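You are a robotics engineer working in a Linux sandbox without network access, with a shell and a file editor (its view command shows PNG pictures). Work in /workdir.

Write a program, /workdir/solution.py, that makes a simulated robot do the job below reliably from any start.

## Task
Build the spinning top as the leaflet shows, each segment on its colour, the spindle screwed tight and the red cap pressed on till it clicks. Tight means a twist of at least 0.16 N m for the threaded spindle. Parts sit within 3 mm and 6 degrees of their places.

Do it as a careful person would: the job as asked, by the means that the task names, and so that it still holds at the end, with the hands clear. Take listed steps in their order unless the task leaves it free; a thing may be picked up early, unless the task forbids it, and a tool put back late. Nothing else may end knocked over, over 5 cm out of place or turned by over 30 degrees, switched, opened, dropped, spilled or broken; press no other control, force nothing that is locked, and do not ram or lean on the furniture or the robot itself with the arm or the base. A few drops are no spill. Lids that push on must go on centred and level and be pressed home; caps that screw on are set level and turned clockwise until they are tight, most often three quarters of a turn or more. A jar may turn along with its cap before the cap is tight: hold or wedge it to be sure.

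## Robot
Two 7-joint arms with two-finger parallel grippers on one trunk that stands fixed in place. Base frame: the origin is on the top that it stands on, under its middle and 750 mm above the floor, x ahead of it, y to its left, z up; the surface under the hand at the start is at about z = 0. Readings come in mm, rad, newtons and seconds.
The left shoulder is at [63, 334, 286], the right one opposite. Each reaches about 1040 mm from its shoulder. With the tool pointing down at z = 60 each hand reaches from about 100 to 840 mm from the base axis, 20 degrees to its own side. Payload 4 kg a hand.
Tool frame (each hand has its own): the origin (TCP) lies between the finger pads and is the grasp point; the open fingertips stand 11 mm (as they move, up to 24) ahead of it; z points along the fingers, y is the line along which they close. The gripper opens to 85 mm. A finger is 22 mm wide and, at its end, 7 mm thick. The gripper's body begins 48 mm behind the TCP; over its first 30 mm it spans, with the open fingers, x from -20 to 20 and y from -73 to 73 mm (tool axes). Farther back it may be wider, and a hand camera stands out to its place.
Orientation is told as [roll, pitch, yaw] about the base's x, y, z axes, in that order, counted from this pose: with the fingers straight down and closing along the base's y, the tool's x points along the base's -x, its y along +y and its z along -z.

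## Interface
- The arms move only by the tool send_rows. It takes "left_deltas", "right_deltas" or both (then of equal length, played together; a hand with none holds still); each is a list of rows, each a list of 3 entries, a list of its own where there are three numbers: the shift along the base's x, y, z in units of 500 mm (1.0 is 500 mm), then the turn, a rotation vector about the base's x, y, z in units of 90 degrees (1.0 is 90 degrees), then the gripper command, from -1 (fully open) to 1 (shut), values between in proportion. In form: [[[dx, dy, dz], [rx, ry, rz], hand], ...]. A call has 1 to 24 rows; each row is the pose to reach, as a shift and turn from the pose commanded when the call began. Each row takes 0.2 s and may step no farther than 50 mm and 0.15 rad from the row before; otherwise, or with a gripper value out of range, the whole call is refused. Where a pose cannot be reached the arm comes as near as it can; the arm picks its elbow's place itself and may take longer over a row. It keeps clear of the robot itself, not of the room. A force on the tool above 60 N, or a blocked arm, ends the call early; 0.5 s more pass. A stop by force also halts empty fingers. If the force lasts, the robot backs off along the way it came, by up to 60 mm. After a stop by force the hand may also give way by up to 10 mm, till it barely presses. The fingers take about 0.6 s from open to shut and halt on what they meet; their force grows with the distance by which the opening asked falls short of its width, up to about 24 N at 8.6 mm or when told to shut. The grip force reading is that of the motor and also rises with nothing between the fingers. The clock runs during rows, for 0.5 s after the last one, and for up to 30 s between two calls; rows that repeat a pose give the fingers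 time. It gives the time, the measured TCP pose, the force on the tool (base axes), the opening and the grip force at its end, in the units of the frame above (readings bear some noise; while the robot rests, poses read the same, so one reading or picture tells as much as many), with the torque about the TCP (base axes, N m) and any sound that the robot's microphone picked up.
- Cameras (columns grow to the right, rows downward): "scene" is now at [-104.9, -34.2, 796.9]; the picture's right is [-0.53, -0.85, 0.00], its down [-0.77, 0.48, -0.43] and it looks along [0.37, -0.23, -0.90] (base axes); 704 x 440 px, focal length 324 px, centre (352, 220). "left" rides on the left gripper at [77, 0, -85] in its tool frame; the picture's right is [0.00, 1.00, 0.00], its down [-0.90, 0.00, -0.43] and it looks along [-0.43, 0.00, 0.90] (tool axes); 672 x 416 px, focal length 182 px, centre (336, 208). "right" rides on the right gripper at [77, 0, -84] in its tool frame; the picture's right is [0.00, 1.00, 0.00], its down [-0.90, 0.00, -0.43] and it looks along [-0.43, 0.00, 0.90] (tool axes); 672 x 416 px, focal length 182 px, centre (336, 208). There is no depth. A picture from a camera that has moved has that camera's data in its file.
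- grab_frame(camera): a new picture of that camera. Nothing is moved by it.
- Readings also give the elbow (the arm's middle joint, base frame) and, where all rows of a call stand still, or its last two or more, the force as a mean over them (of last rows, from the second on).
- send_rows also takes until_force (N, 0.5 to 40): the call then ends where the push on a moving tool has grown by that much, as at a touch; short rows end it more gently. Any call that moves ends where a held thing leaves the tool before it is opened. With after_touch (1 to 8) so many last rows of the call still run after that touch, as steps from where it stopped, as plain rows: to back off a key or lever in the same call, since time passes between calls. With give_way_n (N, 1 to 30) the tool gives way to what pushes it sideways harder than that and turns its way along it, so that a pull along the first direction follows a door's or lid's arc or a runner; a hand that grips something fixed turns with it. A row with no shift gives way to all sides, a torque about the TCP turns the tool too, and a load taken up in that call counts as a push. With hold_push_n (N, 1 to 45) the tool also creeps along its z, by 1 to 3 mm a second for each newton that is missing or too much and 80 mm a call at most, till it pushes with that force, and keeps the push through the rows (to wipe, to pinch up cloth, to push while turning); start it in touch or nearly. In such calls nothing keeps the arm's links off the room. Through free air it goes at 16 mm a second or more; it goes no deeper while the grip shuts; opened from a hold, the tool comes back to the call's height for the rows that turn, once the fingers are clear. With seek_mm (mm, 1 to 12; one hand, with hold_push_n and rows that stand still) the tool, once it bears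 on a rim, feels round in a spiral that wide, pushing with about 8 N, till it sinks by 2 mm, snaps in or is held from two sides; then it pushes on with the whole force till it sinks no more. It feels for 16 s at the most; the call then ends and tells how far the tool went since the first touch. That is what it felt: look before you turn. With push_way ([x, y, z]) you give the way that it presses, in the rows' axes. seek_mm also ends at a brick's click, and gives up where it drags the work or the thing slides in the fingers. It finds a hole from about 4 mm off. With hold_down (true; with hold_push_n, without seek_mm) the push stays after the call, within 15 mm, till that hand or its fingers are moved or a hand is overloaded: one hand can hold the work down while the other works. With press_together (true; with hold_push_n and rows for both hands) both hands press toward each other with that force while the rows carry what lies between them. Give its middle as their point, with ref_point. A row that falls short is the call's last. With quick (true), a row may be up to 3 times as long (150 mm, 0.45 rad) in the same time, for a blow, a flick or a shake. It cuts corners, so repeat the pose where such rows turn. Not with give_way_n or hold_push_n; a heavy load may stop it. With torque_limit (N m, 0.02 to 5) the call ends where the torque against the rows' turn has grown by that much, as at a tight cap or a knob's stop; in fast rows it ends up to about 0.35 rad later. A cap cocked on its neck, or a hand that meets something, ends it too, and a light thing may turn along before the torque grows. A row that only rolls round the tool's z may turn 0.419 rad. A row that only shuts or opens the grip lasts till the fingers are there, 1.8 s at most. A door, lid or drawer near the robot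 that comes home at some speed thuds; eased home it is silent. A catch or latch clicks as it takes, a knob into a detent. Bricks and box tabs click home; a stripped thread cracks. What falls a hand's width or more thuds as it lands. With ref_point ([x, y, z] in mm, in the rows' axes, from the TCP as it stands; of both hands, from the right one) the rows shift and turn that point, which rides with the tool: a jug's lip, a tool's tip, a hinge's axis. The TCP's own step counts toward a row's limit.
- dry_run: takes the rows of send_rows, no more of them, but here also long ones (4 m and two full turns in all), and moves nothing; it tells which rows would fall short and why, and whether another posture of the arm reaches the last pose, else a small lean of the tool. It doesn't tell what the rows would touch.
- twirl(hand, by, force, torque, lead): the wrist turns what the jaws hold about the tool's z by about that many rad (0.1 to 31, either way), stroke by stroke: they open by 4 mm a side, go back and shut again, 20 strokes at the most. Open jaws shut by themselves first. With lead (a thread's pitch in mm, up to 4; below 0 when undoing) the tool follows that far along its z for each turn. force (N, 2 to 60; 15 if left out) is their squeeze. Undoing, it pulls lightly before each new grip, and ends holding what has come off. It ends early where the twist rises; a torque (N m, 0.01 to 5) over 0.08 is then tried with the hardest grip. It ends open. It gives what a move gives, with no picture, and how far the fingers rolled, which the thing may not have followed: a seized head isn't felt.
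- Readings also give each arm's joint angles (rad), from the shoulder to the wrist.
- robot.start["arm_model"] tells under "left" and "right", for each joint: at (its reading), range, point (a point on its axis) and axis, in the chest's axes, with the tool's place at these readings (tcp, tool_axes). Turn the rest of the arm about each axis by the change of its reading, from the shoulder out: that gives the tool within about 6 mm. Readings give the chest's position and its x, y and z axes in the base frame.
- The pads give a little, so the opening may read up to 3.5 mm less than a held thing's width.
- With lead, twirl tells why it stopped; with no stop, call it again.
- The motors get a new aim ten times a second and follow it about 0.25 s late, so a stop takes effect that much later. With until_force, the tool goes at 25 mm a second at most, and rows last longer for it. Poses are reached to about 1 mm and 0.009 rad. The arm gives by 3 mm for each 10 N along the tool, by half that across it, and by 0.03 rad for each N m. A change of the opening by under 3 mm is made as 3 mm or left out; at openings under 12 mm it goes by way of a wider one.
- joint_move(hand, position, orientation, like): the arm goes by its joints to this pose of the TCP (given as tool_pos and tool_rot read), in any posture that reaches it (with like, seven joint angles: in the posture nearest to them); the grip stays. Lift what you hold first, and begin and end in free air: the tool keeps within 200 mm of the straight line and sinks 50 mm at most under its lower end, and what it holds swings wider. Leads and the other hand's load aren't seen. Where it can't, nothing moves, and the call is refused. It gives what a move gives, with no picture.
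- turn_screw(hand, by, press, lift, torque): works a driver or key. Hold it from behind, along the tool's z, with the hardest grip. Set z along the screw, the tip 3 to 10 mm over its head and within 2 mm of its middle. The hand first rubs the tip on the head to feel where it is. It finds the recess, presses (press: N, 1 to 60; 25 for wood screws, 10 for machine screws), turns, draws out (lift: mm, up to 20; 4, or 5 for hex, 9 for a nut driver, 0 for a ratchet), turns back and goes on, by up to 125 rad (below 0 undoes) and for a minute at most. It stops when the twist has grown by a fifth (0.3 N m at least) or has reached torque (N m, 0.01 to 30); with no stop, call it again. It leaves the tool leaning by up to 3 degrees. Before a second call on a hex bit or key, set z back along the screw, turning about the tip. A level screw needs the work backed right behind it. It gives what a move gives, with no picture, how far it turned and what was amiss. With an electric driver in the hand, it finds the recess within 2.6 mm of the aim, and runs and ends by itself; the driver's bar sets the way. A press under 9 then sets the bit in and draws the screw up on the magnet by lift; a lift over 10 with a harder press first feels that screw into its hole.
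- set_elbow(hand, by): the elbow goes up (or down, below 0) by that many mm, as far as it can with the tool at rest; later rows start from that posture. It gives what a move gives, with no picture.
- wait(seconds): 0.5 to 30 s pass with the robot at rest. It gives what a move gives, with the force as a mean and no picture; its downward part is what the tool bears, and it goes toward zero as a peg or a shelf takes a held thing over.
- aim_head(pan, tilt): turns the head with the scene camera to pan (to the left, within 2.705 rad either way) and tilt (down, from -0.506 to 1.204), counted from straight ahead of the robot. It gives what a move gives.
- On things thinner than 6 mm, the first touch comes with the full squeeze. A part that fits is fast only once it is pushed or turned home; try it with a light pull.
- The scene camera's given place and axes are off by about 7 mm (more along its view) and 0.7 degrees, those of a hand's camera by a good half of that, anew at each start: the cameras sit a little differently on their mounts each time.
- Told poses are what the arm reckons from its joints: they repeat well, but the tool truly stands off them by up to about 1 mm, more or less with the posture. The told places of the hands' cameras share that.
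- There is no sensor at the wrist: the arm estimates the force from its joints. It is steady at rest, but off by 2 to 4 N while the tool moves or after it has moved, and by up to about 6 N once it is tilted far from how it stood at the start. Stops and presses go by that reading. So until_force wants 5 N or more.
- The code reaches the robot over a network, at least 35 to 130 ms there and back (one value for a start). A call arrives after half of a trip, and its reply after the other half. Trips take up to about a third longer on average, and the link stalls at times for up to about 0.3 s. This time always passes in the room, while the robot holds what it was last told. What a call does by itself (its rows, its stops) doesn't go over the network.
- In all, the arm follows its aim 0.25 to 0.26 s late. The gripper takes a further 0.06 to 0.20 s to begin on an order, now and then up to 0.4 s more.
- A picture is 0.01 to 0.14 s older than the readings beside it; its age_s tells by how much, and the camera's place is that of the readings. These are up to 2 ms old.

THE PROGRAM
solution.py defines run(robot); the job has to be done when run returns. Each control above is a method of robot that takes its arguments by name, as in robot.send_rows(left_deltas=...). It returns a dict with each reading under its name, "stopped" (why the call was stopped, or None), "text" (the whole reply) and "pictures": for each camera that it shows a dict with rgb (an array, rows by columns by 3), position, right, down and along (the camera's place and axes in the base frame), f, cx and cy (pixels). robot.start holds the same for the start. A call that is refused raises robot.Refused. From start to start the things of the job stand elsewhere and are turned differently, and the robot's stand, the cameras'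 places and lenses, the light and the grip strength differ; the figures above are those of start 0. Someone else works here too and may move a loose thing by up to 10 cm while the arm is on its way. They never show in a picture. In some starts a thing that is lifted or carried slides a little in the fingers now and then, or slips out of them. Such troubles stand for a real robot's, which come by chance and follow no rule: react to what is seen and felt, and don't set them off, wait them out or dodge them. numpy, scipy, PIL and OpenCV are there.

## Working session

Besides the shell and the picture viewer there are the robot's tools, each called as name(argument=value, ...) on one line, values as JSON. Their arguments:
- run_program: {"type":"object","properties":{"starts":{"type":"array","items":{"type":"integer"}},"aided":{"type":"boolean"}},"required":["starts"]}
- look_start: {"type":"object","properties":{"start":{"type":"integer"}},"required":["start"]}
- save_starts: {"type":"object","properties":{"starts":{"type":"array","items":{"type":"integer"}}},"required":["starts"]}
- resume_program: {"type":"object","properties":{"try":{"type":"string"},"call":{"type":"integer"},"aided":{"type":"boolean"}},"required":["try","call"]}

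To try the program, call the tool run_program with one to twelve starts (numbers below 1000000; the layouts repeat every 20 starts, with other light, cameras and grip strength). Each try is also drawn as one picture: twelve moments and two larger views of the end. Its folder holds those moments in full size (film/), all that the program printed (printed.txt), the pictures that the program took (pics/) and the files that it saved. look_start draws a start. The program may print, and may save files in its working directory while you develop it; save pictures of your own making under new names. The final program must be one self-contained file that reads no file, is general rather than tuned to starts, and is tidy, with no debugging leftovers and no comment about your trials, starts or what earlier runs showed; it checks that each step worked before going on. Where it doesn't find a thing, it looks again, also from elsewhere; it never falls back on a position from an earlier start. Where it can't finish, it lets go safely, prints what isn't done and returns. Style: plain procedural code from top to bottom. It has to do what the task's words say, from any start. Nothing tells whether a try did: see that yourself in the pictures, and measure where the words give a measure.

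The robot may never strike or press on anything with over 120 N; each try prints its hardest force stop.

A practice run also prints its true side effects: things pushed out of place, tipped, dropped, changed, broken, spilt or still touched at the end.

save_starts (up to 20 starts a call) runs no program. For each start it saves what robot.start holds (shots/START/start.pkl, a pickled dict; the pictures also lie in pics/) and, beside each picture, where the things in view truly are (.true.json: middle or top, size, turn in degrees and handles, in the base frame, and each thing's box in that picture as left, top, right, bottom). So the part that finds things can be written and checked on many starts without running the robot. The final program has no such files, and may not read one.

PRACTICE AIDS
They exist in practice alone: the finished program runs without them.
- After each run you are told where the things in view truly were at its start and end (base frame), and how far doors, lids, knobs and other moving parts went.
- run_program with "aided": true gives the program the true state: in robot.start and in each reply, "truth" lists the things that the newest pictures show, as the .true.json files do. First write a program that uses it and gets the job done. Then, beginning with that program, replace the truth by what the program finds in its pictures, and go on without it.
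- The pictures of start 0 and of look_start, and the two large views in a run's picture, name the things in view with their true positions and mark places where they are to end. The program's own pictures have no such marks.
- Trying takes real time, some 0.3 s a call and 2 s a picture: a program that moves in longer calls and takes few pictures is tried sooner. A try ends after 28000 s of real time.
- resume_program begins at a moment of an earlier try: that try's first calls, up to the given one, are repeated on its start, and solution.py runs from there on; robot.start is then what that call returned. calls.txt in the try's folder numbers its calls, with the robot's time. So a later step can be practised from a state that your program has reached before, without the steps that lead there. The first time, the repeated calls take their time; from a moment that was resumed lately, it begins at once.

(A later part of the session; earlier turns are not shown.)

```bash
cd /workdir && cat src/c_plan.py
```

```text
# ---------------------------------------------------------------- planning
# A pose is x, y, z, heading, pitch. The camera rides behind the heading, and with a pitch
# above 0 the hand leans forward over its fingers, so that the camera is on its upper side.

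UPPER_ARM, FOREARM, WRIST = 420.8, 314.3, 309.5
CAMERA_OFFSET = 77.0
HEADINGS = np.arange(24) * PI / 12


def pose_frame(pose):
    return frame(pose[:3], turn_z(pose[3]) @ turn_y(pose[4]) @ FINGERS_DOWN)


def pose_of(tool):
    heading = bearing(tool[:3, 1]) - PI / 2
    fingers = turn_z(-heading) @ tool[:3, 2]
    return np.r_[tool[:3, 3], heading, np.arctan2(-fingers[0], -fingers[2])]


def pose_now(hand):
    return pose_of(tool_frame(hand))


def raised(pose, by):
    return pose + (0, 0, by, 0, 0)


def shoulder(hand):
    return np.array([63.0, 334.0 * SIDE[hand], 286.0])


def station(hand, outward, radius, z):
    """A pose round the arm's own base, so far to its own side, with the camera facing the base."""
    around = SIDE[hand] * outward
    return np.r_[shoulder(hand)[:2] + radius * np.array([np.cos(around), np.sin(around)]), z, around + PI, 0.0]


def home(hand):
    """Where a hand waits: to its own side, as far as the wall allows."""
    room = job["mat"][3] - 170 - shoulder("left")[1] if hand == "left" else np.inf
    return station(hand, np.arcsin(np.clip(room / 290, -0.15, 0.7)), 290.0, 380.0)


def other(hand):
    return HANDS[1 - HANDS.index(hand)]


def postures(hand, poses):
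    """Joint angles that reach poses with the elbow up, and where elbow and wrist then are."""
    tools = np.array([pose_frame(pose) for pose in poses])
    wrist = tools[:, :3, 3] - WRIST * tools[:, :3, 2]
    span = wrist - shoulder(hand)
    length, around = np.linalg.norm(span, axis=1), bearing(span.T)
    bend = np.arccos(np.clip((length ** 2 - UPPER_ARM ** 2 - FOREARM ** 2) / (2 * UPPER_ARM * FOREARM), -1, 1))
    lean = np.arccos(span[:, 2] / length) - np.arctan2(FOREARM * np.sin(bend), UPPER_ARM + FOREARM * np.cos(bend))
    forearm = Rotation.from_euler("ZY", np.c_[around, lean + bend]).as_matrix()
    m = forearm.transpose(0, 2, 1) @ tools[:, :3, :3]
    angles = np.c_[-SIDE[hand] * around, lean, np.zeros(len(tools)), bend,
                   SIDE[hand] * np.arctan2(m[:, 1, 2], m[:, 0, 2]), np.arccos(np.clip(m[:, 2, 2], -1, 1)),
                   wrap(PI + SIDE[hand] * np.arctan2(m[:, 2, 1], -m[:, 2, 0]))]
    return angles, wrist - FOREARM * forearm[:, :, 2], wrist


def joint_room(angles):
    """How far the joints stay from their ends and from folding the wrist straight."""
    return np.min([2.8 - abs(angles[:, 0]), 2.5 - angles[:, 3], angles[:, 3] - 0.45, 2.2 - abs(angles[:, 4]),
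                   angles[:, 5] - 0.15, 1.92 - angles[:, 5], 2.8 - abs(angles[:, 6])], axis=0)


def hand_balls(opening):
    """The hand as balls (x, y, z, radius) in the tool frame; the pads come first."""
    half, tip = opening / 2, fingertip(opening)
    pads = np.c_[box((-11, 0, 11), (-half - 7, -half, half, half + 7), (tip, tip - 12, tip - 25)), np.zeros(36)]
    links = [(0, s * y, z, r) for s in (-1, 1) for y, z, r in (
        (half + 13, tip - 40, 15), (half + 22, tip - 54, 13), (45 + half / 2.1, -55, 14),
        (54 + half / 5, -80, 14), (20, -70, 25))]
    rest = [(0, 0, z, 46) for z in range(-95, -340, -35)]
    rest += [(80, -12, -97, 28), (80, 12, -97, 28), (50, 0, -120, 28), (55, -25, -175, 34), (55, 25, -175, 34)]
    return np.vstack([pads, links, rest])


def gap_to_cylinder(points, centre, radius, top):
    out = np.linalg.norm(points[..., :2] - centre[:2], axis=-1) - radius
    over = points[..., 2] - top
    return np.hypot(np.maximum(out, 0), np.maximum(over, 0)) + np.minimum(np.maximum(out, over), 0)


def footprint(name, place):
    """Upright cylinders (centre, radius, top) that hold a loose part."""
    if name in SEGMENTS and lean_of(place) < 0.1:
        return [(apply(place, (0, y, 0)), r, 21) for y, r in ((-26, 16), (0, 24), (26, 16))]
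    if name == "spindle" and lean_of(place) > 1:
        return [(apply(place, (0, 0, z)), r, top) for z, r, top in ((7, 16, 28), (30, 12, 16), (54, 12, 12))]
    points = apply(place, np.vstack(SHAPE[name]))
    centre = middle_of(name, place)
    return [(centre, np.linalg.norm((points - centre)[:, :2], axis=1).max(), points[:, 2].max())]


def gap_to_room(points, skip=()):
    """Distance of points from the walls, the leaflet, the top on its stand and the loose parts."""
    _, front, right, left = job["mat"]
    gaps = [front - 20 - points[..., 0], left - 20 - points[..., 1],
            np.maximum(points[..., 1] - right, points[..., 2] - 220)]
    x, y, yaw = job["leaflet"]
    local = (points - (x, y, 0)) @ turn_z(yaw)
    slope = np.arctan2(LEAFLET_HEIGHT, LEAFLET_DEPTH)
    face = local[..., 2] * np.cos(slope) - (local[..., 0] + LEAFLET_DEPTH / 2) * np.sin(slope)
    gaps.append(np.max([face, abs(local[..., 1]) - LEAFLET_WIDTH / 2, local[..., 2] - LEAFLET_HEIGHT,
                        -local[..., 0] - LEAFLET_DEPTH / 2], axis=0) - 10)
    cylinders = [c for name, place in job["things"].items() if name not in skip for c in footprint(name, place)]
    gaps += [gap_to_cylinder(points, centre, radius + 4, top) for centre, radius, top in cylinders]
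    if "body" not in skip:
        body = job["body"]["scene"]
        local = (points - body[:3, 3]) @ body[:3, :3]
        gaps += [np.maximum(abs(local[..., :2]).max(-1) - 60, local[..., 2] - 13),
                 gap_to_cylinder(points, body[:3, 3], 58, 88), gap_to_cylinder(points, body[:3, 3], 15, job["top"])]
    return np.min(gaps, axis=0)


def gap_to_robot(points, capsules):
    return np.min([distance_to_line(points, a, b) - radius for a, b, radius in capsules], axis=0)


def clearance(hand, poses, opening, skip=(), load=None):
    """For each pose: the least gap round the hand and its load, and the arm's joint angles."""
    tools = np.array([pose_frame(pose) for pose in poses])
    balls = hand_balls(opening)
    if load is not None:
        balls = np.vstack([np.c_[load, np.zeros(len(load))], balls])
    points = np.einsum("nij,kj->nki", tools[:, :3, :3], balls[:, :3]) + tools[:, None, :3, 3]
    others = job["parked"][other(hand)] + MAST
    own = [(shoulder(hand) * (1, 1, 0), shoulder(hand), 52)]
    gaps = np.minimum(gap_to_room(points, skip), gap_to_robot(points, others + own))
    over_table = np.where(balls[:, 3] > 0, points[..., 2] - 4, np.where(points[..., 2] > -1.5, np.inf, -1))
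    gaps = (np.minimum(gaps, over_table) - balls[:, 3]).min(1)
    angles, elbow, wrist = postures(hand, poses)
    links = np.concatenate([np.linspace(elbow, wrist, 6, axis=1),
                            np.linspace(0.6 * elbow + 0.4 * shoulder(hand), elbow, 3, axis=1)], axis=1)
    return np.minimum(gaps, np.minimum(gap_to_robot(links, others) - 35, gap_to_room(links) - 60).min(1)), angles


def pose_costs(hand, poses, opening, skip=(), load=None):
    """How awkward each pose is; infinite where it cannot be taken."""
    gaps, angles = clearance(hand, poses, opening, skip, load)
    room = joint_room(angles)
    cost = 3 * np.clip(1 - gaps / 30, 0, 1) ** 2 + 2 * np.clip(1 - room / 0.35, 0, 1) ** 2 + 0.2 * angles[:, 4] ** 2
    return np.where((gaps > 0) & (room > 0), cost, np.inf)


def column_costs(hand, poses, opening, skip=(), load=None, heights=(0, 30, 70)):
    """The same for coming straight down into each pose."""
    return np.max([pose_costs(hand, raised(np.array(poses), by), opening, skip, load) for by in heights], axis=0)


def steps_between(a, b, pivot=None):
    """Poses in small steps from a to b: straight, or swinging round a pivot."""
    count = int(np.ceil(max(np.linalg.norm(b[:3] - a[:3]) / (30 if pivot is None else 24),
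                            np.linalg.norm(b[3:] - a[3:]) / 0.11, 1e-9)))
    poses = np.linspace(a, b, count + 1)[1:]
    if pivot is not None:
        spoke_a, spoke_b, share = (a[:2] - pivot[:2]), (b[:2] - pivot[:2]), np.arange(1, count + 1) / count
        angle = bearing(spoke_a) + share * (bearing(spoke_b) - bearing(spoke_a))
        radius = (1 - share) * np.linalg.norm(spoke_a) + share * np.linalg.norm(spoke_b)
        poses[:, :2] = pivot[:2] + radius[:, None] * np.c_[np.cos(angle), np.sin(angle)]
    return poses


def routes(hand, start, goal, opening, skip=(), load=None):
    """Clear ways from pose to pose (up, across, down), the lowest and shortest first."""
    ends, end_angles = clearance(hand, [start, goal], opening, skip, load)
    if ends[1] < -3:
        return
    least_room = min(0.0, joint_room(end_angles).min()) - 0.02
    unwinds = SIDE[hand] * (end_angles[0, 6] - end_angles[1, 6] + end_angles[0, 0] - end_angles[1, 0])
    turn = wrap(goal[3] - start[3] - unwinds)
    turns = [unwinds + turn] + [unwinds + turn - np.sign(turn) * 2 * PI] * int(abs(turn) > 1)
    for wanted, height in [(14, z) for z in (0, 110, 160, 220, 290, 370)] + [(2, z) for z in (160, 220, 290)]:
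        for turn in turns:
            end = np.r_[goal[:3], start[3] + turn, goal[4]]
            a, b = (np.r_[pose[:2], max(pose[2], height), pose[3:]] for pose in (start, end))
            via = np.r_[320.0, 150.0 * SIDE[hand], max(a[2], b[2]), (a[3] + b[3]) / 2, 0]
            for across in ([steps_between(a, b)], [steps_between(a, b, shoulder(hand))],
                           [steps_between(a, via, shoulder(hand)), steps_between(via, b, shoulder(hand))]):
                path = np.vstack([steps_between(start, a)] + across + [steps_between(b, end)])
                gaps, angles = clearance(hand, path, opening, skip, load)
                if gaps.min() > min(wanted, ends.min() - 1) and joint_room(angles).min() > least_room and \
                        abs(np.diff(np.r_[end_angles[0, 6], angles[:, 6]])).max() < 1:
                    yield path


# How each part is held: the width between the pads, the height on its axis that they aim at,
# and the height that they stay above while it stands.
GRIP = {colour: (12.0, 15.0, 9.5) for colour in SEGMENTS}
GRIP.update(ballast=(18.0, 19.0, 10.0), lid=(24.6, 30.0, 23.0), spindle=(26.0, 9.0, 3.5),
            sleeve=(22.0, 27.0, 14.0), cap=(26.0, 9.0, 3.0))
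GRIP_LYING = {"ballast": (43.8, 3.0, 7.0), "spindle": (9.2, 33.0, 2.0), "sleeve": (22.0, 19.0, 2.5), "cap": (26.0, 8.0, 2.5)}
# A segment that lies on its knob is held by its faces if it is steep, and else by two edges.
GRIP_FACES, GRIP_EDGES = (24.0, 4.0, 23.0), (41.0, 4.0, 2.5)
SPARE = 16.0
HOVER = 14.0


def grip_of(name, place):
    if name in SEGMENTS and lean_of(place) > 1.9:
        return GRIP_FACES if lean_of(place) < 2.3 else GRIP_EDGES
    return GRIP_LYING[name] if name in GRIP_LYING and lies(place) else GRIP[name]


def grasp_pose(name, place, turn, pitch):
    """The pose that holds a part, with the heading turned so much from the part's own."""
    width, aim, floor = grip_of(name, place)
    heading, point = heading_of(place) + turn, apply(place, (0, 0, aim))
    across, _, back = (turn_z(heading) @ turn_y(pitch)).T
    if grip_of(name, place) is GRIP[name]:
        sine, cosine = across @ place[:3, 2], max(back @ place[:3, 2], 0.05)
        depth = max((aim - floor - 11 * abs(sine)) / cosine, 4.0)
        point = point + across * (11 * abs(sine) + depth * cosine - aim + floor) * sine / (sine ** 2 + 1e-6)
    else:
        depth = min((point[2] - floor - 11 * abs(np.sin(pitch))) / np.cos(pitch), 16.0)
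    return np.r_[point - back * (depth - fingertip(width)), heading, pitch]


def load_points(name, held):
    """Points on a held part, in the tool frame."""
    return apply(held, np.vstack([piece[::3] if len(piece) > 12 else piece for piece in SHAPE[name]]))


def seat_frames(hand, name):
    """The frames that a part may have on the top, at height 0."""
    body = job["body"][hand]
    if name in SEGMENTS:
        return [body @ frame(axes=turn_z(SEGMENTS.index(name) * 2 * PI / 3)) @ frame((SEGMENT_SEAT, 0, 0))]
    return [body @ frame(axes=turn_z(turn)) for turn in (HEADINGS[::4] if name == "lid" else HEADINGS)]


# The height of each part's underside when it is home.
SEAT_Z = dict({colour: 64.0 for colour in SEGMENTS}, ballast=55.0, lid=68.0, spindle=104.0, sleeve=120.0, cap=161.5)
# Where the spindle meets its thread and the cap its catch.
LANDING_Z = dict(SEAT_Z, spindle=111.3, cap=163.5)
STROKE = 2.65


def easy_seats(hand, name, held):
    """A part's seats that a hand holding it so can come down on, as (cost, frame), the easiest first."""
    seats = [frame(UP * SEAT_Z[name]) @ seat for seat in seat_frames(hand, name)]
    poses = np.array([pose_of(seat @ np.linalg.inv(held)) for seat in seats])
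    rise = job["top"] + HOVER - SEAT_Z[name]
    costs = column_costs(hand, poses, GRIP[name][0] + SPARE, ("body", name), heights=(0, rise))
    costs = costs + 0.05 * abs(postures(hand, poses)[0][:, 6])
    if name == "spindle":
        swings = [pose_costs(hand, poses - (0, 0, 0, swing, 0), 45, ("body", name)) for swing in np.linspace(0, STROKE, 9)]
        costs = costs + np.minimum(swings, 6).max(0)
    return [(costs[i], seats[i]) for i in np.argsort(costs) if np.isfinite(costs[i])]


def closing_turns(name, place):
    """The turns from a leaning part's own heading at which the jaws meet it squarely."""
    if grip_of(name, place) is GRIP_FACES:
        return [PI / 2]
    if grip_of(name, place) is GRIP_EDGES:
        pairs = [place[:3, :3] @ turn_z(side * PI / 6) for side in (-1, 1)]
        return [bearing(pair[:, 1]) - heading_of(place) for pair in pairs
                if abs(turn_z(bearing(pair[:, 1]))[:, 1] @ pair[:, 0]) > 0.83]
    return [0.0] if has_heading(name, place) else HEADINGS[:12]


def ways_to_take(name, place):
    """Ways to take a part as (turn, pitch, pitch at which it is set down again or None to fit it at once).

    A leaning part is swung upright, a cap on its head is first laid on its side, and any may be just moved.
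    """
    if lean_of(place) < 0.08:
        turns = HEADINGS[::4] if name == "lid" else HEADINGS
        exact = [side + d for side in (0, PI) for d in (0, -0.3, 0.3)] if name in SEGMENTS else turns
        return [(turn, 0.0, None) for turn in exact] + \
            [(turn, p, p) for turn in turns for p in np.radians((-45, -38, -30, -20, -10, 0, 10, 20, 30, 38, 45))]
    ways = []
    for turn in [turn + side for turn in closing_turns(name, place) for side in (0, PI)]:
        axis = turn_z(-heading_of(place) - turn) @ place[:3, 2]
        lean = np.arctan2(axis[0], axis[2])
        swing = lean - np.sign(lean) * PI / 2 if name == "cap" and abs(lean) > 2.3 else np.clip(lean, -1.75, 1.75)
        if grip_of(name, place) is GRIP_FACES:
            ways.append((turn, 0.0, 0.0))
            continue
        swings = (swing, -swing) if name == "sleeve" and abs(abs(lean) - PI / 2) < 0.1 or abs(lean) > 3.1 else (swing,)
        ways += [(turn, end + s, end) for s in swings for end in np.radians(np.arange(-50, 71, 5)) if -0.88 < end + s < 1.23]
        ways += [(turn, p, p) for p in np.radians(np.arange(-30, 61, 15)) if lies(place) and name not in SEGMENTS]
    return ways


def grasp_options(name, place, onward=False):
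    """Ways to take a part as (cost, hand, turn, pitch, release), the best first; onward leaves out mere moves."""
    ways = [(turn, pitch, release) for turn, pitch, release in ways_to_take(name, place) if not onward or release != pitch]
    poses = np.array([grasp_pose(name, place, turn, pitch) for turn, pitch, _ in ways])
    options = []
    for hand in job["hands"]:
        costs = column_costs(hand, poses, grip_of(name, place)[0] + SPARE, (name,))
        costs += np.linalg.norm(poses[:, :2] - shoulder(hand)[:2], axis=1) / 800
        seat_cost = None
        for cost, pose, (turn, pitch, release) in zip(costs, poses, ways):
            if not np.isfinite(cost):
                continue
            if release is None:
                if seat_cost is None or name in SEGMENTS:
                    seats = easy_seats(hand, name, np.linalg.inv(pose_frame(pose)) @ place)
                    seat_cost = seats[0][0] if seats else np.inf
                cost += seat_cost + (abs(np.sin(turn)) * 2 if name in SEGMENTS else 0)
            elif release == pitch:
                cost += 5 + 3 * pitch ** 2
            else:
                cost += 0.3 * (pitch ** 2 + release ** 2)
            if np.isfinite(cost):
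                cost += sum(n == name and h == hand and abs(wrap(t - pose[3])) < 0.6 for n, h, t in job["failed"]) * 2
                options.append((cost, hand, turn, pitch, release))
    return sorted(options, key=lambda option: option[0])


def set_down(name, place):
    """How a part comes to rest that is let go of in this frame just over the table."""
    rests = RESTS[name][:1] if name in SEGMENTS else RESTS[name]
    rest = min(rests, key=lambda rest: abs(np.radians(rest[0]) - lean_of(place)))
    return resting(name, place[0, 3], place[1, 3], bearing(place[:3, 2 if rest[0] else 0]), rest)


def on_table(name, held, pose):
    """The pose at the height at which a held part, or else the fingers, come down on the table."""
    tool = pose_frame(pose)
    part, pads = apply(tool @ held, np.vstack(SHAPE[name])), apply(tool, hand_balls(SPARE)[:36, :3])
    return raised(pose, -min(part[:, 2].min(), pads[:, 2].min() - 1.5))


def spare_places(hand, name, held, start, pitch, width):
    """Poses that set a held part down on free mat, where it is easy to take next; the best first."""
    xs, ys = np.arange(120.0, 600, 35), np.arange(-630.0, 640, 35)
    spots = np.stack(np.meshgrid(xs, ys, [15.0]), -1).reshape(-1, 3)
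    size = np.linalg.norm(np.vstack(SHAPE[name])[:, :2], axis=1).max() + 12
    room = np.minimum(gap_to_room(spots, (name,)), gap_to_robot(spots, MAST) - 60) - size
    away = {side: np.linalg.norm((spots - shoulder(side))[:, :2], axis=1) for side in HANDS}
    costs = 2 * np.clip(1 - room / 70, 0, 1) ** 2 + np.linalg.norm(spots[:, :2] - start[:2], axis=1) / 300
    costs[(room < 12) | (away[hand] < 290) | (away[hand] > 700) | (away[other(hand)] < 200)] = np.inf
    tool, load = pose_frame(np.r_[0, 0, 0, 0, pitch]), load_points(name, held)
    offset = np.r_[-middle_of(name, tool @ held)[:2], on_table(name, held, np.r_[0, 0, 0, 0, pitch])[2]]
    options = []
    for index in np.argsort(costs)[:np.isfinite(costs).sum()]:
        poses = np.array([np.r_[spots[index] * (1, 1, 0) + turn_z(h) @ offset, h, pitch] for h in HEADINGS])
        totals = costs[index] + column_costs(hand, poses, width + SPARE, (name,), load)
        sweep = np.linspace(raised(poses, 60) * (1, 1, 1, 1, 0), raised(poses, 60), 10).reshape(-1, 5)
        totals[joint_room(postures(hand, sweep)[0]).reshape(10, -1).min(0) < 0] = np.inf
        options += [(totals[i], poses[i]) for i in np.argsort(totals)[:8:4] if np.isfinite(totals[i])]
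        if len(options) > 80:
            break
    ranked = []
    for cost, pose in sorted(options, key=lambda option: option[0])[:60]:
        if next(routes(hand, start, raised(pose, 40), width, (name,), load), None) is not None:
            nexts = grasp_options(name, set_down(name, pose_frame(pose) @ held), onward=True)
            ranked.append((cost + (nexts[0][0] if nexts else 20), pose))
        if sum(total < cost + 1.5 for total, _ in ranked) >= 3:
            break
    return [pose for _, pose in sorted(ranked, key=lambda option: option[0])]


def grasp_plans(name, place):
    """The grasp options that the hand can come to and go on from, as (hand, turn, pitch, release)."""
    width, failed = grip_of(name, place)[0], set()
    for _, hand, turn, pitch, release in grasp_options(name, place):
        pose = grasp_pose(name, place, turn, pitch)
        if (hand, pitch, release) in failed or \
                next(routes(hand, pose_now(hand), raised(pose, 70), width + SPARE), None) is None:
            continue
        held = np.linalg.inv(pose_frame(pose)) @ place
        if release is None or spare_places(hand, name, held, raised(pose, 40), release, width):
            yield hand, turn, pitch, release
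        else:
            failed.add((hand, pitch, release))
```

```bash
cd /workdir && cat src/b_vision.py
```

```text
# ---------------------------------------------------------------- pictures

# Hue ranges in the plane of log(R/G), log(B/G), with the mat's colour at the origin.
HUES = {"red": (-11, 22), "orange": (-48, -11), "yellow": (-95, -48), "green": (-155, -110), "blue": (85, 150)}
# Weights of R, G and B under which a thing is brighter than what lies round it.
CONTRAST = {"red": (0.3, -1, 0), "orange": (0.3, 0, -1), "yellow": (0.6, 0, -0.75), "blue": (-1, 0, 0.3),
            "green": (-0.7, 0.4, -0.7), "grey": (0.8, -1.6, 1.0), "white": (0.5, -0.8, 0.3)}


def told_frame(picture):
    return frame(picture["position"], np.stack([picture[k] for k in ("right", "down", "along")], 1))


def view_of(picture, camera):
    """A picture with its camera's frame and the robot's pose at that moment."""
    told = told_frame(picture)
    view = {"rgb": picture["rgb"].astype(np.float32), "told": told, "f": picture["f"], "camera": camera,
            "centre": np.array([picture["cx"], picture["cy"]]) - 0.5,
            "arms": [c for hand in HANDS if hand != camera for c in arm_capsules(hand)], "fingers": []}
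    if camera in HANDS:
        view["tool"] = told @ job["tool in camera"][camera]
        view["arms"] += arm_capsules(camera)[:2]
        half = job["reading"][camera + "_grip_width"] / 2
        tip = fingertip(2 * half)
        for s in (-1, 1):
            pad = box((-11, 11), (s * half, s * (half + 8)), (tip - 38, tip))
            link = box((-14, 14), (s * (half + 4), s * (half + 24)), (tip - 60, tip - 36))
            root = box((-20, 20), (s * 8, s * 73), (-78, -70))
            view["fingers"] += [pad, np.vstack([link, box((-8, 8), (s * (half + 10),), (tip - 12,))]),
                                np.vstack([link, root])]
        view["fingers"] = [apply(view["tool"], p) for p in view["fingers"] + [box((-15, 15), (-38, 38), (-48, -78))]]
    return mounted(view, job["mount"][camera])


def mounted(view, mount):
    """The view with its camera's mounting error put right."""
    return dict(view, eye=view["told"] @ frame(mount[:3], turn_by(mount[3:6])))


def project(view, points):
    local = (np.asarray(points, float) - view["eye"][:3, 3]) @ view["eye"][:3, :3]
    return view["centre"] + view["f"] * local[..., :2] / np.maximum(local[..., 2:], 5.0)


def on_plane(view, pixels, z):
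    """Where the pixels' rays meet the level plane at z; far away for rays that do not."""
    flat = (np.asarray(pixels, float) - view["centre"]) / view["f"]
    rays = np.concatenate([flat, np.ones_like(flat[..., :1])], -1) @ view["eye"][:3, :3].T
    eye = view["eye"][:3, 3]
    return eye + rays * (z - eye[2]) / np.minimum(rays[..., 2:], -1e-3)


def sample(image, pixels, blend=cv2.INTER_LINEAR):
    pixels = pixels.astype(np.float32)
    return cv2.remap(image, pixels[..., 0], pixels[..., 1], blend, borderMode=cv2.BORDER_CONSTANT)


def paint(view, pieces, size=None, corner=(0, 0)):
    """A mask of convex pieces, of the whole picture or of a window."""
    mask = np.zeros(size or view["rgb"].shape[:2], np.uint8)
    for piece in pieces:
        pixels = np.clip(project(view, piece) - corner, -20000, 20000)
        cv2.fillConvexPoly(mask, cv2.convexHull(np.round(pixels * 8).astype(np.int32)), 1, shift=3)
    return mask


def capsule_points(view, capsule):
    """Points on the part of a capsule that lies before the camera."""
    a, b, radius = capsule
    eye = view["eye"]
    ball = np.vstack([ring(radius, 0, 12), ring(radius, 0, 12)[:, ::-1], ring(radius, 0, 12)[:, (0, 2, 1)]])
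    points = (np.linspace(a, b, 8)[:, None] + ball).reshape(-1, 3)
    return points[(points - eye[:3, 3]) @ eye[:3, 2] > 20]


def colours(view):
    """Masks of the colours in a view, all judged against the mat's own colour."""
    if "colours" in view:
        return view["colours"]
    logs = np.log(cv2.GaussianBlur(view["rgb"], (0, 0), 0.8) + 6)
    rows, columns = np.mgrid[:logs.shape[0]:4, :logs.shape[1]:4]
    spots, some = on_plane(view, np.stack([columns, rows], -1), 0.0), logs[::4, ::4]
    some = some[(np.hypot(spots[..., 0] - 250, spots[..., 1]) < 750) & (some[..., 1] > np.log(45))]
    tint = some[:, (0, 2)] - some[:, 1:2]
    greenness = -tint.sum(1)
    centre = np.median(tint[abs(greenness - np.percentile(greenness, 85)) < 0.03], axis=0)
    for _ in range(3):
        mat = np.linalg.norm(tint - centre, axis=1) < 0.06
        centre = np.median(tint[mat], axis=0)
    light = logs.mean(-1) - np.median(some[mat].mean(1))
    a, b = logs[..., 0] - logs[..., 1] - centre[0], logs[..., 2] - logs[..., 1] - centre[1]
    hue, strength = np.degrees(np.arctan2(b, a)), np.hypot(a, b)
    masks = {name: (hue > low) & (hue <= high) & (light > -1.7) & (strength > (0.22 if name == "green" else 0.36))
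             for name, (low, high) in HUES.items()}
    a, b = cv2.GaussianBlur(a, (0, 0), 0.8), cv2.GaussianBlur(b, (0, 0), 0.8)
    plain = (a > -0.03) & (b > 0) & (a + b > 0.125) & (np.hypot(a, b) < 0.36)
    masks["strength"] = strength
    coloured = cv2.dilate(np.uint8(np.any([masks[name] for name in HUES], axis=0)), np.ones((9, 9), np.uint8))
    masks["grey"] = plain & (light > -1.2) & (coloured == 0)
    masks["mat"] = (np.hypot(a, b) < 0.085) & (light > -0.9)
    weight = cv2.GaussianBlur(masks["mat"].astype(np.float32), (0, 0), 20) + 1e-3
    masks["light"] = light - cv2.GaussianBlur(light * masks["mat"], (0, 0), 20) / weight
    view["colours"] = masks
    return masks


def coloured_like(view, name):
    masks = colours(view)
    return masks["red"] | masks["orange"] if name in ("sleeve", "cap") else masks[COLOUR[name]]


def blobs(mask, least=6):
    """The pixels (column, row) of each patch of a mask."""
    mask = cv2.morphologyEx(mask.astype(np.uint8), cv2.MORPH_CLOSE, np.ones((3, 3), np.uint8))
    count, labels, stats, _ = cv2.connectedComponentsWithStats(mask)
    found = []
    for label in range(1, count):
        left, top, width, height, area = stats[label]
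        if area >= least:
            found.append(np.argwhere(labels[top:top + height, left:left + width] == label)[:, ::-1] + (left, top))
    return found


def hidden(view, with_body=True):
    """A mask of what the robot, the leaflet and the stand cover."""
    pieces = [capsule_points(view, capsule) for capsule in view["arms"] + MAST]
    pieces = [piece for piece in pieces if len(piece) > 2] + view["fingers"]
    if "leaflet" in job:
        pieces.append(leaflet_corners(job["leaflet"]))
    if with_body and view["camera"] in job["body"]:
        stand = [box((-58, 58), (-58, 58), (0, 8)), lathe((55, 8), (58, 90), corners=6), lathe((14, 90), (14, job["top"]))]
        pieces += [apply(job["body"][view["camera"]], piece) for piece in stand]
    return paint(view, pieces) > 0


# ---------------------------------------------------------------- finding things

def find_mat(view):
    """The mat's extent: least x, greatest x, least y, greatest y."""
    xs, ys = np.arange(-400.0, 1000, 10), np.arange(-1100.0, 1100, 10)
    grid = np.stack(np.meshgrid(xs, ys, [0.0], indexing="ij"), -1)[:, :, 0]
    mat = sample(colours(view)["mat"].astype(np.uint8), project(view, grid), cv2.INTER_NEAREST)
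    cells = max(blobs(cv2.morphologyEx(mat, cv2.MORPH_OPEN, np.ones((3, 3), np.uint8))), key=len)
    return np.r_[np.percentile(xs[cells[:, 1]], (0.3, 99.7)), np.percentile(ys[cells[:, 0]], (0.3, 99.7))]


def find_leaflet(view):
    """x, y and yaw of the leaflet: its face is bright and plain within its outline."""
    masks = colours(view)
    seen = ~paint(view, [p for p in (capsule_points(view, c) for c in view["arms"]) if len(p) > 2]).astype(bool)
    paper = np.clip(masks["light"], -0.3, 0.4) + 0.4 * masks["grey"] - 0.2 * masks["mat"]
    layers = np.dstack([paper * seen, seen]).astype(np.float32)
    corners = leaflet_corners((0, 0, 0))
    inside, outside = [], []
    for i, count in enumerate((16, 12, 8, 12)):
        a, b = corners[i], corners[(i + 1) % 4]
        inward = corners[(i + 2) % 4] - b
        inward /= np.linalg.norm(inward)
        edge = a + np.linspace(0.04, 0.96, count)[:, None] * (b - a)
        inside.append(edge + 5 * inward)
        outside.append(edge - 7 * inward)
    rims = np.vstack(inside + outside)
    best = np.array([520.0, 0.0, 0.0])
    for spans, steps in (((260, 480, 0.6), (8, 12, 0.05)), ((10, 14, 0.06), (2, 2, 0.01))):
        xs, ys, yaws = [c + np.arange(-s, s + d / 2, d) for c, s, d in zip(best, spans, steps)]
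        shifts = np.stack(np.meshgrid(xs, ys, [0.0]), -1).reshape(-1, 3)
        top = -np.inf
        for yaw in yaws:
            values = sample(layers, project(view, shifts[:, None] + rims @ turn_z(yaw).T))
            within, without = np.split(values, 2, axis=1)
            score = ((within[..., 0] - without[..., 0]) * within[..., 1] * without[..., 1]).mean(1)
            if score.max() > top:
                top, best = score.max(), np.r_[shifts[score.argmax(), :2], yaw]
    return best if top > 0.15 else None


def find_body(view):
    """The body's frame from its three colour patches; its x points to the red one."""
    free = ~hidden(view, with_body=False)
    spots = [[on_plane(view, blob.mean(0), FLOOR_Z) for blob in blobs(colours(view)[colour] & free)]
             for colour in SEGMENTS]
    best, least = None, 9.0
    for trio in ((r, y, b) for r in spots[0] for y in spots[1] if np.linalg.norm(r - y) < 80 for b in spots[2]):
        centre = np.mean(trio, axis=0)
        spokes = np.array([turn_z(-i * 2 * PI / 3) @ (spot - centre) for i, spot in enumerate(trio)])
        yaw = bearing(spokes.mean(0))
        misfit = np.linalg.norm(spokes - turn_z(yaw) @ (33.0, 0, 0), axis=1).max()
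        if misfit < least:
            best, least = frame(centre * (1, 1, 0), turn_z(yaw)), misfit
    return best


def searchable(view, spots, near, within):
    """Whether spots lie on the mat, close enough to the camera, and near a given point."""
    low_x, high_x, low_y, high_y = job["mat"]
    x, y, eye = spots[..., 0], spots[..., 1], view["eye"][:3, 3]
    reach = np.inf if view["camera"] == "scene" or near is not None else min(1.6 * eye[2], 480.0)
    good = (low_x < x) & (x < high_x) & (low_y < y) & (y < high_y) & (np.hypot(x - eye[0], y - eye[1]) < reach)
    local = (spots - np.r_[job["leaflet"][:2], 0]) @ turn_z(job["leaflet"][2])
    good &= (local[..., 0] < 5 - LEAFLET_DEPTH / 2) | (abs(local[..., 1]) > LEAFLET_WIDTH / 2 + 10)
    return good if near is None else good & (np.hypot(x - near[0], y - near[1]) < within)


def find_lid(view, near, within):
    """Where the clear lid may stand, told by its boss: a pale ring round a dark hole."""
    limits = job["mat"] if near is None else np.repeat(near[:2], 2) + np.array([-1, 1, -1, 1]) * (within + 30)
    grid = np.stack(np.meshgrid(np.arange(*limits[:2], 1.5), np.arange(*limits[2:], 1.5), [36.0]), -1)[:, :, 0]
    pixels, light = project(view, grid), np.clip(colours(view)["light"], -1, 0.6)
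    free = (sample(np.uint8(~view["hidden"]), pixels, cv2.INTER_NEAREST) > 0) & searchable(view, grid, near, within)
    plan = sample(light, pixels)
    x, y = np.meshgrid(np.arange(-16, 17) * 1.5, np.arange(-16, 17) * 1.5)

    def sectors(inner, outer, count):
        band = (np.hypot(x, y) >= inner) & (np.hypot(x, y) <= outer)
        kernels = [np.float32(band & (np.floor(np.arctan2(y, x) / (2 * PI) % 1 * count) == k)) for k in range(count)]
        return np.sort([cv2.filter2D(plan, -1, kernel / kernel.sum()) for kernel in kernels], axis=0)

    boss = sectors(7, 11, 6)[:3].mean(0)
    shade = 0.0 if near is None else 0.3
    score = np.minimum(boss - sectors(0, 3, 1)[0], boss - sectors(17, 22, 6)[2] + shade) * free
    found = []
    for i, j in np.argwhere((score > 0.11) & (score == cv2.dilate(score, np.ones((15, 15), np.uint8)))):
        shades = sample(light, project(view, grid[i, j] + ring(13.3, 0, 72))[None])[0]
        yaw = np.angle(shades @ np.exp(6j * np.arange(72) * 2 * PI / 72)) / 6
        found.append((min(0.3 + 1.3 * score[i, j], 0.95), frame(grid[i, j] * (1, 1, 0), turn_z(yaw))))
    return sorted(found, key=lambda f: -f[0])


def match_blob(view, name, blob, covered):
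    """For each way to rest, the frame in which a part covers a blob best, as (share of overlap, frame)."""
    pieces, centre = SHAPE[name], blob.mean(0)
    spot = on_plane(view, centre, np.vstack(pieces)[:, 2].mean())
    reach = int(np.abs(project(view, spot + box((-50, 50), (-50, 50), (-20, 50))) - centre).max().clip(0, 200)) + 4
    corner, size = np.round(centre).astype(int) - reach, (2 * reach, 2 * reach)
    window = cv2.warpAffine(np.uint8(~covered), np.float32([[1, 0, -corner[0]], [0, 1, -corner[1]]]), size)
    shown = np.zeros(size, np.uint8)
    if name in ("ballast", "sleeve", "cap"):
        cv2.fillConvexPoly(shown, cv2.convexHull((blob - corner).astype(np.int32)), 1)
    else:
        within = blob[(np.abs(blob - corner - reach + 0.5) < reach).all(1)] - corner
        shown[within[:, 1], within[:, 0]] = 1
    shown &= window
    if not shown.any():
        return []
    centre = np.argwhere(shown).mean(0)[::-1] + corner

    def overlap(yaw, rest):
        place = resting(name, 0, 0, yaw, rest)
        height = apply(place, np.vstack(pieces)).mean(0)
        place[:2, 3] = (on_plane(view, centre, height[2]) - height)[:2]
        for _ in range(3):
            drawn = paint(view, [apply(place, piece) for piece in pieces], size, corner)
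            moments = cv2.moments(drawn & window, True)
            if not moments["m00"]:
                return 0.0, place
            at = np.array([moments["m10"], moments["m01"]]) / moments["m00"] + corner
            place[:2, 3] += (on_plane(view, centre, height[2]) - on_plane(view, at, height[2]))[:2]
        share = (drawn & shown).sum() / ((drawn & window) | shown).sum() - 0.06 * (rest != RESTS[name][0])
        return share * min(1.0, 0.4 + 0.8 * moments["m00"] / drawn.sum()), place

    matches, any_rest = [], name in ("spindle", "sleeve") or name in SEGMENTS and name in job["unsure"]
    for rest in RESTS[name] if any_rest else RESTS[name][:1]:
        yaws = np.arange(0, 2 * PI, 0.2) if rest[0] or name in SEGMENTS else [0.0]
        yaw = max(yaws, key=lambda y: overlap(y, rest)[0])
        matches.append(max((overlap(yaw + d, rest) for d in (0, -0.05, 0.05, -0.1, 0.1)), key=lambda m: m[0]))
    return matches


def find_part(view, name, near=None, within=150.0):
    """Where a loose part may rest on the mat, as (share of overlap, frame), the best first."""
    if "hidden" not in view:
        view["hidden"] = hidden(view)
    if name == "lid":
        return find_lid(view, near, within)
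    masks, covered, pieces, found = colours(view), view["hidden"], SHAPE[name], []
    for blob in blobs(coloured_like(view, name) & ~covered):
        if COLOUR[name] in HUES:
            strength = masks["strength"][blob[:, 1], blob[:, 0]]
            blob = blob[strength > 0.45 * np.percentile(strength, 80)]
        spot = on_plane(view, blob.mean(0), np.vstack(pieces)[:, 2].mean())
        if not searchable(view, spot, near, within):
            continue
        area = paint(view, [apply(resting(name, spot[0], spot[1], 0, RESTS[name][0]), p) for p in pieces]).sum()
        if area < 20 or not 0.2 < len(blob) / area < 2.2 or masks[COLOUR[name]][blob[:, 1], blob[:, 0]].mean() < 0.4:
            continue
        trust = 1 - 0.5 * (name == "ballast") * (masks["light"][blob[:, 1], blob[:, 0]] > 0.3).mean()
        found += [(trust * share, place) for share, place in match_blob(view, name, blob, covered) if trust * share > 0.35]
    return sorted(found, key=lambda f: -f[0])


# ---------------------------------------------------------------- fitting outlines

def edge_samples(view, features):
    """Points along the visible outlines of features, each (points, colour weights, kind).

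    A "solid" hides the outlines of the other solids and is brighter than its ground, a "face" is
    brighter than its ground, a "patch" too but need not be convex, a "brink" may also be a step in
    shade either way, and a "line" is a thin bright one.
    """
    pixels = [project(view, points).astype(np.float32) for points, _, _ in features]
    loops = [np.arange(len(p)) if f[2] == "patch" else cv2.convexHull(p, returnPoints=False)[:, 0]
             for p, f in zip(pixels, features)]
    if "screen" not in view:
        view["screen"] = cv2.dilate(paint(view, view["fingers"]), np.ones((5, 5), np.uint8))
    samples, first = [], np.cumsum([0] + [len(p) for p in pixels])
    for k, (loop, (_, weights, kind)) in enumerate(zip(loops, features)):
        corners = pixels[k][loop]
        sides = np.roll(corners, -1, 0) - corners
        lengths = np.linalg.norm(sides, axis=1) + 1e-9
        ends = np.r_[0, np.cumsum(lengths)]
        run = np.arange(0, min(ends[-1], 2000), 1.5)
        i = np.searchsorted(ends, run, side="right") - 1
        share = (run - ends[i]) / lengths[i]
        spots = corners[i] + share[:, None] * sides[i]
        normals = sides[i, ::-1] * (1, -1) / lengths[i, None] * np.sign(cv2.contourArea(corners, True))
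        keep = (lengths[i] < 8) | (np.minimum(share, 1 - share) * lengths[i] > 2)
        keep &= sample(1 - view["screen"], spots[None], cv2.INTER_NEAREST)[0] > 0
        for j, other in enumerate(features):
            if j != k and kind == other[2] == "solid":
                keep &= np.array([cv2.pointPolygonTest(pixels[j][loops[j]], (float(u), float(v)), True) < -1.5
                                  for u, v in spots])
        if keep.any():
            samples.append((first[k] + loop[i][keep], first[k] + np.roll(loop, -1)[i][keep], share[keep],
                            spots[keep], normals[keep], weights, kind))
    return samples


def seek_edges(view, spots, normals, weights, kind, reach):
    """The nearest strong edge across each spot: how far off it is, and whether there is one."""
    steps = np.arange(-reach - 1.5, reach + 1.51, 0.25)
    across = spots[:, None] + steps[:, None] * normals[:, None]
    tangent = (normals[:, ::-1] * (1, -1))[:, None]
    profile = sum(sample(view["rgb"], across + k * tangent, cv2.INTER_CUBIC) for k in (-0.8, 0, 0.8)) / 3
    if kind == "line":
        response = (profile[:, 6:-6] - (profile[:, :-12] + profile[:, 12:]) / 2) @ weights
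    else:
        step = profile[:, 3:-9] - profile[:, 9:-3]
        response = step @ weights
        if kind == "brink":
            response = np.hypot(step @ np.float32((0.3, 0.59, 0.11)), np.maximum(response, 0))
    peak, rows = response.argmax(1), np.arange(len(spots))
    inner = np.clip(peak, 1, response.shape[1] - 2)
    before, top, after = (response[rows, inner + d] for d in (-1, 0, 1))
    offset = steps[6 + inner] + 0.125 * np.clip((before - after) / np.minimum(before - 2 * top + after, -1e-6), -2, 2)
    return offset, (peak == inner) & (top > max(3.5, 0.25 * np.percentile(top, 75)))


def fit(model, spread, reaches=(5, 3, 2, 1.5, 1.5)):
    """Finds the change of a model's numbers that lays its outlines on the edges in its views.

    model(change) gives a list of (view, features); spread is how far each number is thought to be
    off, 0 holding it. Each outline may also swell or shrink a little, as blur makes it.
    Returns the change and the share of the outlines that lies on an edge.
    """
    spread = np.asarray(spread, float)
    free, change = np.flatnonzero(spread), np.zeros(len(spread))

    def pixels(numbers):
        return np.vstack([project(view, points) for view, features in model(numbers) for points, _, _ in features])

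    for reach in reaches:
        parts, start, total = [], 0, 0
        for view, features in model(change):
            for a, b, share, spots, normals, weights, kind in edge_samples(view, features):
                offset, good = seek_edges(view, spots, normals, np.array(weights, np.float32), kind, reach)
                edges, outline = spots + offset[:, None] * normals, np.full(len(good), len(parts))
                parts.append([v[good] for v in (start + a, start + b, share, edges, normals, outline)])
                total += len(good)
            start += sum(len(points) for points, _, _ in features)
        if sum(len(part[0]) for part in parts) < 12:
            return change, 0.0
        a, b, share, edges, normals, outline = (np.concatenate(v) for v in zip(*parts))

        def misses(numbers):
            at = pixels(numbers)
            return ((at[a] + share[:, None] * (at[b] - at[a]) - edges) * normals).sum(1)

        miss = misses(change)
        slopes = [(misses(change + np.eye(len(spread))[k] * spread * 0.01) - miss) / 0.01 for k in free]
        slopes = np.stack(slopes + [0.25 * (outline == k) for k in range(len(parts))], 1)
        step, so_far = np.zeros(slopes.shape[1]), np.r_[change[free] / spread[free], np.zeros(len(parts))]
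        for scale in (reach, reach / 2, reach / 3, reach / 4, reach / 4):
            weight = 1 / (1 + ((miss + slopes @ step) / scale) ** 2) ** 2
            step = -np.linalg.solve((slopes.T * weight) @ slopes + np.eye(len(step)), (slopes.T * weight) @ miss + so_far)
        change[free] += step[:len(free)] * spread[free]
    return change, (np.abs(miss + slopes @ step) < 0.7).sum() / total


def part_features(name, place):
    """The outlines that show where a part is."""
    weights, dark = CONTRAST[COLOUR[name]], (-0.4, -0.3, -0.3)
    if name == "lid":
        features = [(ring(14.2, 36, 6), weights, "brink"), (ring(5.3, 36), dark, "face")]
    elif name == "yellow" and not lies(place):
        features = [(level(SEGMENT_OUTLINE, 7.5), weights, "brink")]
    elif name == "ballast" and not lies(place):
        features = [(ring(21.7, 5.8), weights, "solid"), (SHAPE[name][1], weights, "solid"), (ring(4.9, 25.7), dark, "face")]
    else:
        features = [(piece, weights, "solid") for piece in SHAPE[name]]
        features += [(ring(5.2, 0.3), dark, "face")] * int(shows_hole(name, place))
    return [(apply(place, points), weights, kind) for points, weights, kind in features]


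def fit_part(views, name, place, spread, reaches=(5, 3, 2, 1.5, 1.5)):
    """Refines a part's frame; spread is for its shift and turn along the base's axes."""
    change, quality = fit(lambda c: [(view, part_features(name, nudge(place, c))) for view in views], spread, reaches)
    return nudge(place, change), quality


def hole_is_dark(view, place):
    """Whether a view shows a dark hole in the middle of a part's underside."""
    hole, brim = (np.median(sample(view["rgb"], project(view, apply(place, ring(r, 0)))[None])[0, :, 0]) for r in (3, 8))
    return hole < 0.7 * brim


def body_features(body, bare=SEGMENTS):
    """The body's rim and those of its patches that are still bare."""
    features = [(apply(body, ring(RIM_RADIUS, RIM_Z, 6)), (0.5, 0, 0.5), "line")]
    weights = {"red": (1, -1, 0), "yellow": (0.5, 0.5, -1), "blue": (-1, 0, 1)}
    return features + [(apply(body, patch_points(i)), weights[colour], "patch")
                       for i, colour in enumerate(SEGMENTS) if colour in bare]


def fit_mount(views, body):
    """A hand camera's mounting error and the body's frame, from views of the body from several sides."""
    def model(change):
        features = body_features(nudge(body, change[6:]))
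        return [(mounted(view, change[:6]), features) for view in views]

    change, quality = fit(model, (4, 4, 4, 0.01, 0.01, 0.01, 10, 10, 0.4, 0, 0, 0.1), (8, 5, 3, 2, 1.5, 1.5))
    return change[:6], nudge(body, change[6:]), quality


def body_seen(view, name, held):
    """The body's frame as it looks past a held part, which takes out the error of the arm's posture."""
    body, bare = job["body"][view["camera"]], SEGMENTS[max(0, ORDER.index(name) - 1):]
    view = {key: value for key, value in view.items() if key != "screen"}
    view["fingers"] = view["fingers"] + [apply(view["tool"] @ held, piece) for piece in SHAPE[name]]
    change, quality = fit(lambda c: [(view, body_features(nudge(body, c), bare))], (2, 2, 0, 0, 0, 0.04), (4, 3, 2, 1.5))
    log("  body", change[:2].round(2), round(np.degrees(change[5]), 1), round(quality, 2))  # DEV
    return nudge(body, change) if quality > 0.7 else body


def has_moved(name, before, after, by):
    points = np.vstack(SHAPE[name])
    return np.linalg.norm(apply(before, points) - apply(after, points), axis=1).max() > by


def fit_held(view, name, held, way, start, spread, reaches=(4, 3, 2, 1.5)):
    """Refines a held part's frame in the tool by four numbers: shifts along x, y and a way, and a turn about z."""
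    def moved(change):
        x, y, along, turn = start + change
        return nudge(held, np.r_[(x, y, 0) + along * way, 0, 0, turn])

    change, quality = fit(lambda c: [(view, part_features(name, view["tool"] @ moved(c)))], spread, reaches)
    return moved(change), quality


def find_slide(view, name, held):
    """A held part's frame in the tool: the one given, unless the view shows that it has slid or turned."""
    down, spins = -view["tool"][2, :3] * (1, 0, 1), name in SEGMENTS
    starts = [(0, 0, drop, 0) for drop in (0, 5, 10, 15, -5)]
    starts += [(0, 0, 0, turn) for turn in (-0.24, -0.12, 0.12, 0.24) if spins]
    _, as_before = fit_held(view, name, held, down, np.zeros(4), (0.3, 0.3, 0, 0.003 * spins), (2, 1.5))
    fits = [fit_held(view, name, held, down, start, (0, 0.2, 4, 0.08 * spins)) for start in starts]
    slid, quality = max(fits, key=lambda f: f[1])
    job["slide log"] = "%.2f %.2f %s %s" % (as_before, quality, (slid - held)[:3, 3].round(1), np.degrees(Rotation.from_matrix(slid[:3, :3] @ held[:3, :3].T).as_rotvec()).round())  # DEV
    gain = quality - as_before
    return slid if gain > 0.05 and has_moved(name, held, slid, 2.5 if gain < 0.25 else 1.2) else held
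```

```bash
cd /workdir && cat src/d_motion.py
```

```text
# ---------------------------------------------------------------- moving

class Setback(Exception):
    """A step did not work; the part is looked for and tried anew."""


def call(control, **arguments):
    try:
        job["reading"] = getattr(job["robot"], control)(**arguments)
    except job["robot"].Refused as refusal:
        raise Setback("%s was refused: %s" % (control, refusal))
    job["heard"] += str(job["reading"].get("heard", ""))
    extra = [(k, v) for k, v in job["reading"].items() if not k.startswith(("left_", "right_", "chest", "head", "stopped", "clock", "text", "pictures", "truth")) and "joints allow" not in k]  # DEV
    if extra: log("    >", control, extra, job["reading"]["clock"])  # DEV
    return job["reading"]


def opening_of(hand):
    return job["reading"][hand + "_grip_width"]


def force_on(hand):
    return np.array(job["reading"][hand + "_force"])


def row(hand, shift=(0, 0, 0), turn=(0, 0, 0)):
    return [[float(v) / 500 for v in shift], [float(v) / (PI / 2) for v in turn], job["grip"][hand]]


def rows_to(hand, poses):
    """Rows through poses; their turns go on smoothly past half a circle."""
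    tool, rows, last = tool_frame(hand), [], np.zeros(3)
    for goal in map(pose_frame, poses):
        turn = Rotation.from_matrix(goal[:3, :3] @ tool[:3, :3].T).as_rotvec()
        long_way = turn * (1 - 2 * PI / max(np.linalg.norm(turn), 1e-6))
        last = min(turn, long_way, key=lambda t: np.linalg.norm(t - last))
        rows.append(row(hand, goal[:3, 3] - tool[:3, 3], last))
    return rows


def send(hand, rows, **options):
    """Plays rows; True if they all ran. It is a setback if a held part leaves the fingers meanwhile."""
    rows = mishap(hand, rows, options)  # DEV
    stopped = call("send_rows", **{hand + "_deltas": rows}, **options)["stopped"]
    if job["holding"] and (opening_of(job["holding"][0]) < 4 or "left the tool" in str(stopped)):
        name = job["holding"][1]
        lose_track(name)
        raise Setback("the %s slipped out of the fingers" % name)
    return not stopped


def shift(hand, by, step=20.0, **options):
    """Moves the hand in a straight line; True if nothing stopped it."""
    count = int(np.ceil(np.linalg.norm(by) / step - 1e-9))
    for done in range(0, count, 24):
        rows = [row(hand, np.asarray(by, float) * (i + 1) / count) for i in range(min(24, count - done))]
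        if not send(hand, rows, **options):
            return False
    return True


def lower(hand, z, step=2.0, force=6.0):
    """Goes straight down to a height, or until the hand meets something; True if it got there."""
    return shift(hand, -UP * max(0, round(tool_frame(hand)[2, 3] - z)), step, until_force=force)


def set_grip(hand, opening):
    job["grip"][hand] = float(np.clip(1 - 2 * opening / 85, -1, 1))
    send(hand, [row(hand)])


def trim(hand, pose):
    """Corrects the hand's pose in the whole millimetres and half degrees in which the arm aims."""
    for _ in range(3):
        tool, goal = tool_frame(hand), pose_frame(pose)
        off = goal[:3, 3] - tool[:3, 3]
        turn = Rotation.from_matrix(goal[:3, :3] @ tool[:3, :3].T).as_rotvec() / np.radians(0.5)
        off, turn = np.round(off) * (abs(off) > 0.56), np.round(turn) * (abs(turn) > 0.65) * np.radians(0.5)
        if np.linalg.norm(off) > 40 or np.linalg.norm(turn) > 0.14:
            raise Setback("the arm is not where it was sent")
        if not (off.any() or turn.any()):
            return
        send(hand, [row(hand, off, turn)])


def near(hand, pose):
    """The pose with its heading counted from the hand's present one."""
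    heading = pose_now(hand)[3]
    return np.r_[pose[:3], heading + wrap(pose[3] - heading), pose[4]]


def in_reach(hand, path):
    """Whether the robot itself says that it can follow a path."""
    picked = np.unique(np.linspace(0, len(path) - 1, 24).round().astype(int))
    try:
        verdict = job["robot"].dry_run(**{hand + "_deltas": rows_to(hand, path[picked])})["text"]
        if "short" in verdict: log("  dry", verdict[:200], path[0], path[-1], job["reading"][hand + "_joint angles"])  # DEV
        return "short" not in verdict
    except job["robot"].Refused:
        import traceback; log("  dry refused", traceback.format_exc()[-300:])  # DEV
        return False


def raise_elbow(hand):
    """Brings the elbow back up where it has sagged to one side."""
    sag = postures(hand, [pose_now(hand)])[1][0, 2] - job["reading"][hand + "_elbow"][2]
    if sag > 14:
        call("set_elbow", hand=hand, by=float(sag + 5))


def follow(hand, path):
    for piece in np.array_split(np.vstack([path, path[-1]]), len(path) // 16 + 1):
        if not send(hand, rows_to(hand, piece)):
            raise Setback("the %s arm was stopped: %s" % (hand, job["reading"]["stopped"]))
        if np.linalg.norm(tool_frame(hand)[:3, 3] - piece[-1, :3]) > 8:
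            raise Setback("the %s arm fell short" % hand)
        raise_elbow(hand)


def travel(hand, goal, skip=(), load=None, then=()):
    """Takes the hand to a pose by a clear way; then are poses that it must be able to go on to."""
    for path, _ in zip(routes(hand, pose_now(hand), goal, opening_of(hand), skip, load), range(5)):
        if in_reach(hand, np.vstack([path] + [np.tile(pose, (len(path) // 20 + 1, 1)) for pose in then])):
            job["away"].add(hand)
            follow(hand, path)
            return True
    log("  no travel", hand, pose_now(hand), goal, clearance(hand, [pose_now(hand), goal], opening_of(hand), skip, load)[0])  # DEV
    return False


def set_posture(hand, pose):
    """Goes by the joints to a pose high above the table, elbow up."""
    tool = pose_frame(pose)
    angles = Rotation.from_matrix(tool[:3, :3] @ FINGERS_DOWN).as_euler("xyz")
    try:
        call("joint_move", hand=hand, position=pose[:3].tolist(), orientation=angles.tolist(),
             like=postures(hand, [pose])[0][0].tolist())
    except Setback:
        return False
    return True


def twisted(hand):
    """Whether the wrist has flipped into the posture that leaves the hand little room to turn."""
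    angles = job["reading"][hand + "_joint angles"]
    return angles[5] < 0 or abs(wrap(angles[4])) > 2.4


def park(hand):
    """Takes an empty hand to its waiting place."""
    if hand not in job["away"]:
        return
    if not travel(hand, home(hand)):
        shift(hand, UP * max(0.0, home(hand)[2] - tool_frame(hand)[2, 3]), 30)
    if twisted(hand) or abs(job["reading"][hand + "_joint angles"][2]) > 0.45 or np.linalg.norm((pose_now(hand) - home(hand))[:3]) > 10:
        set_posture(hand, home(hand))
    job["away"].discard(hand)
    job["parked"][hand] = arm_capsules(hand)


def look(camera):
    reply = job["robot"].grab_frame(camera=camera)
    job["truth"] = reply.get("truth")  # DEV
    return view_of(reply["pictures"][camera], camera)
```

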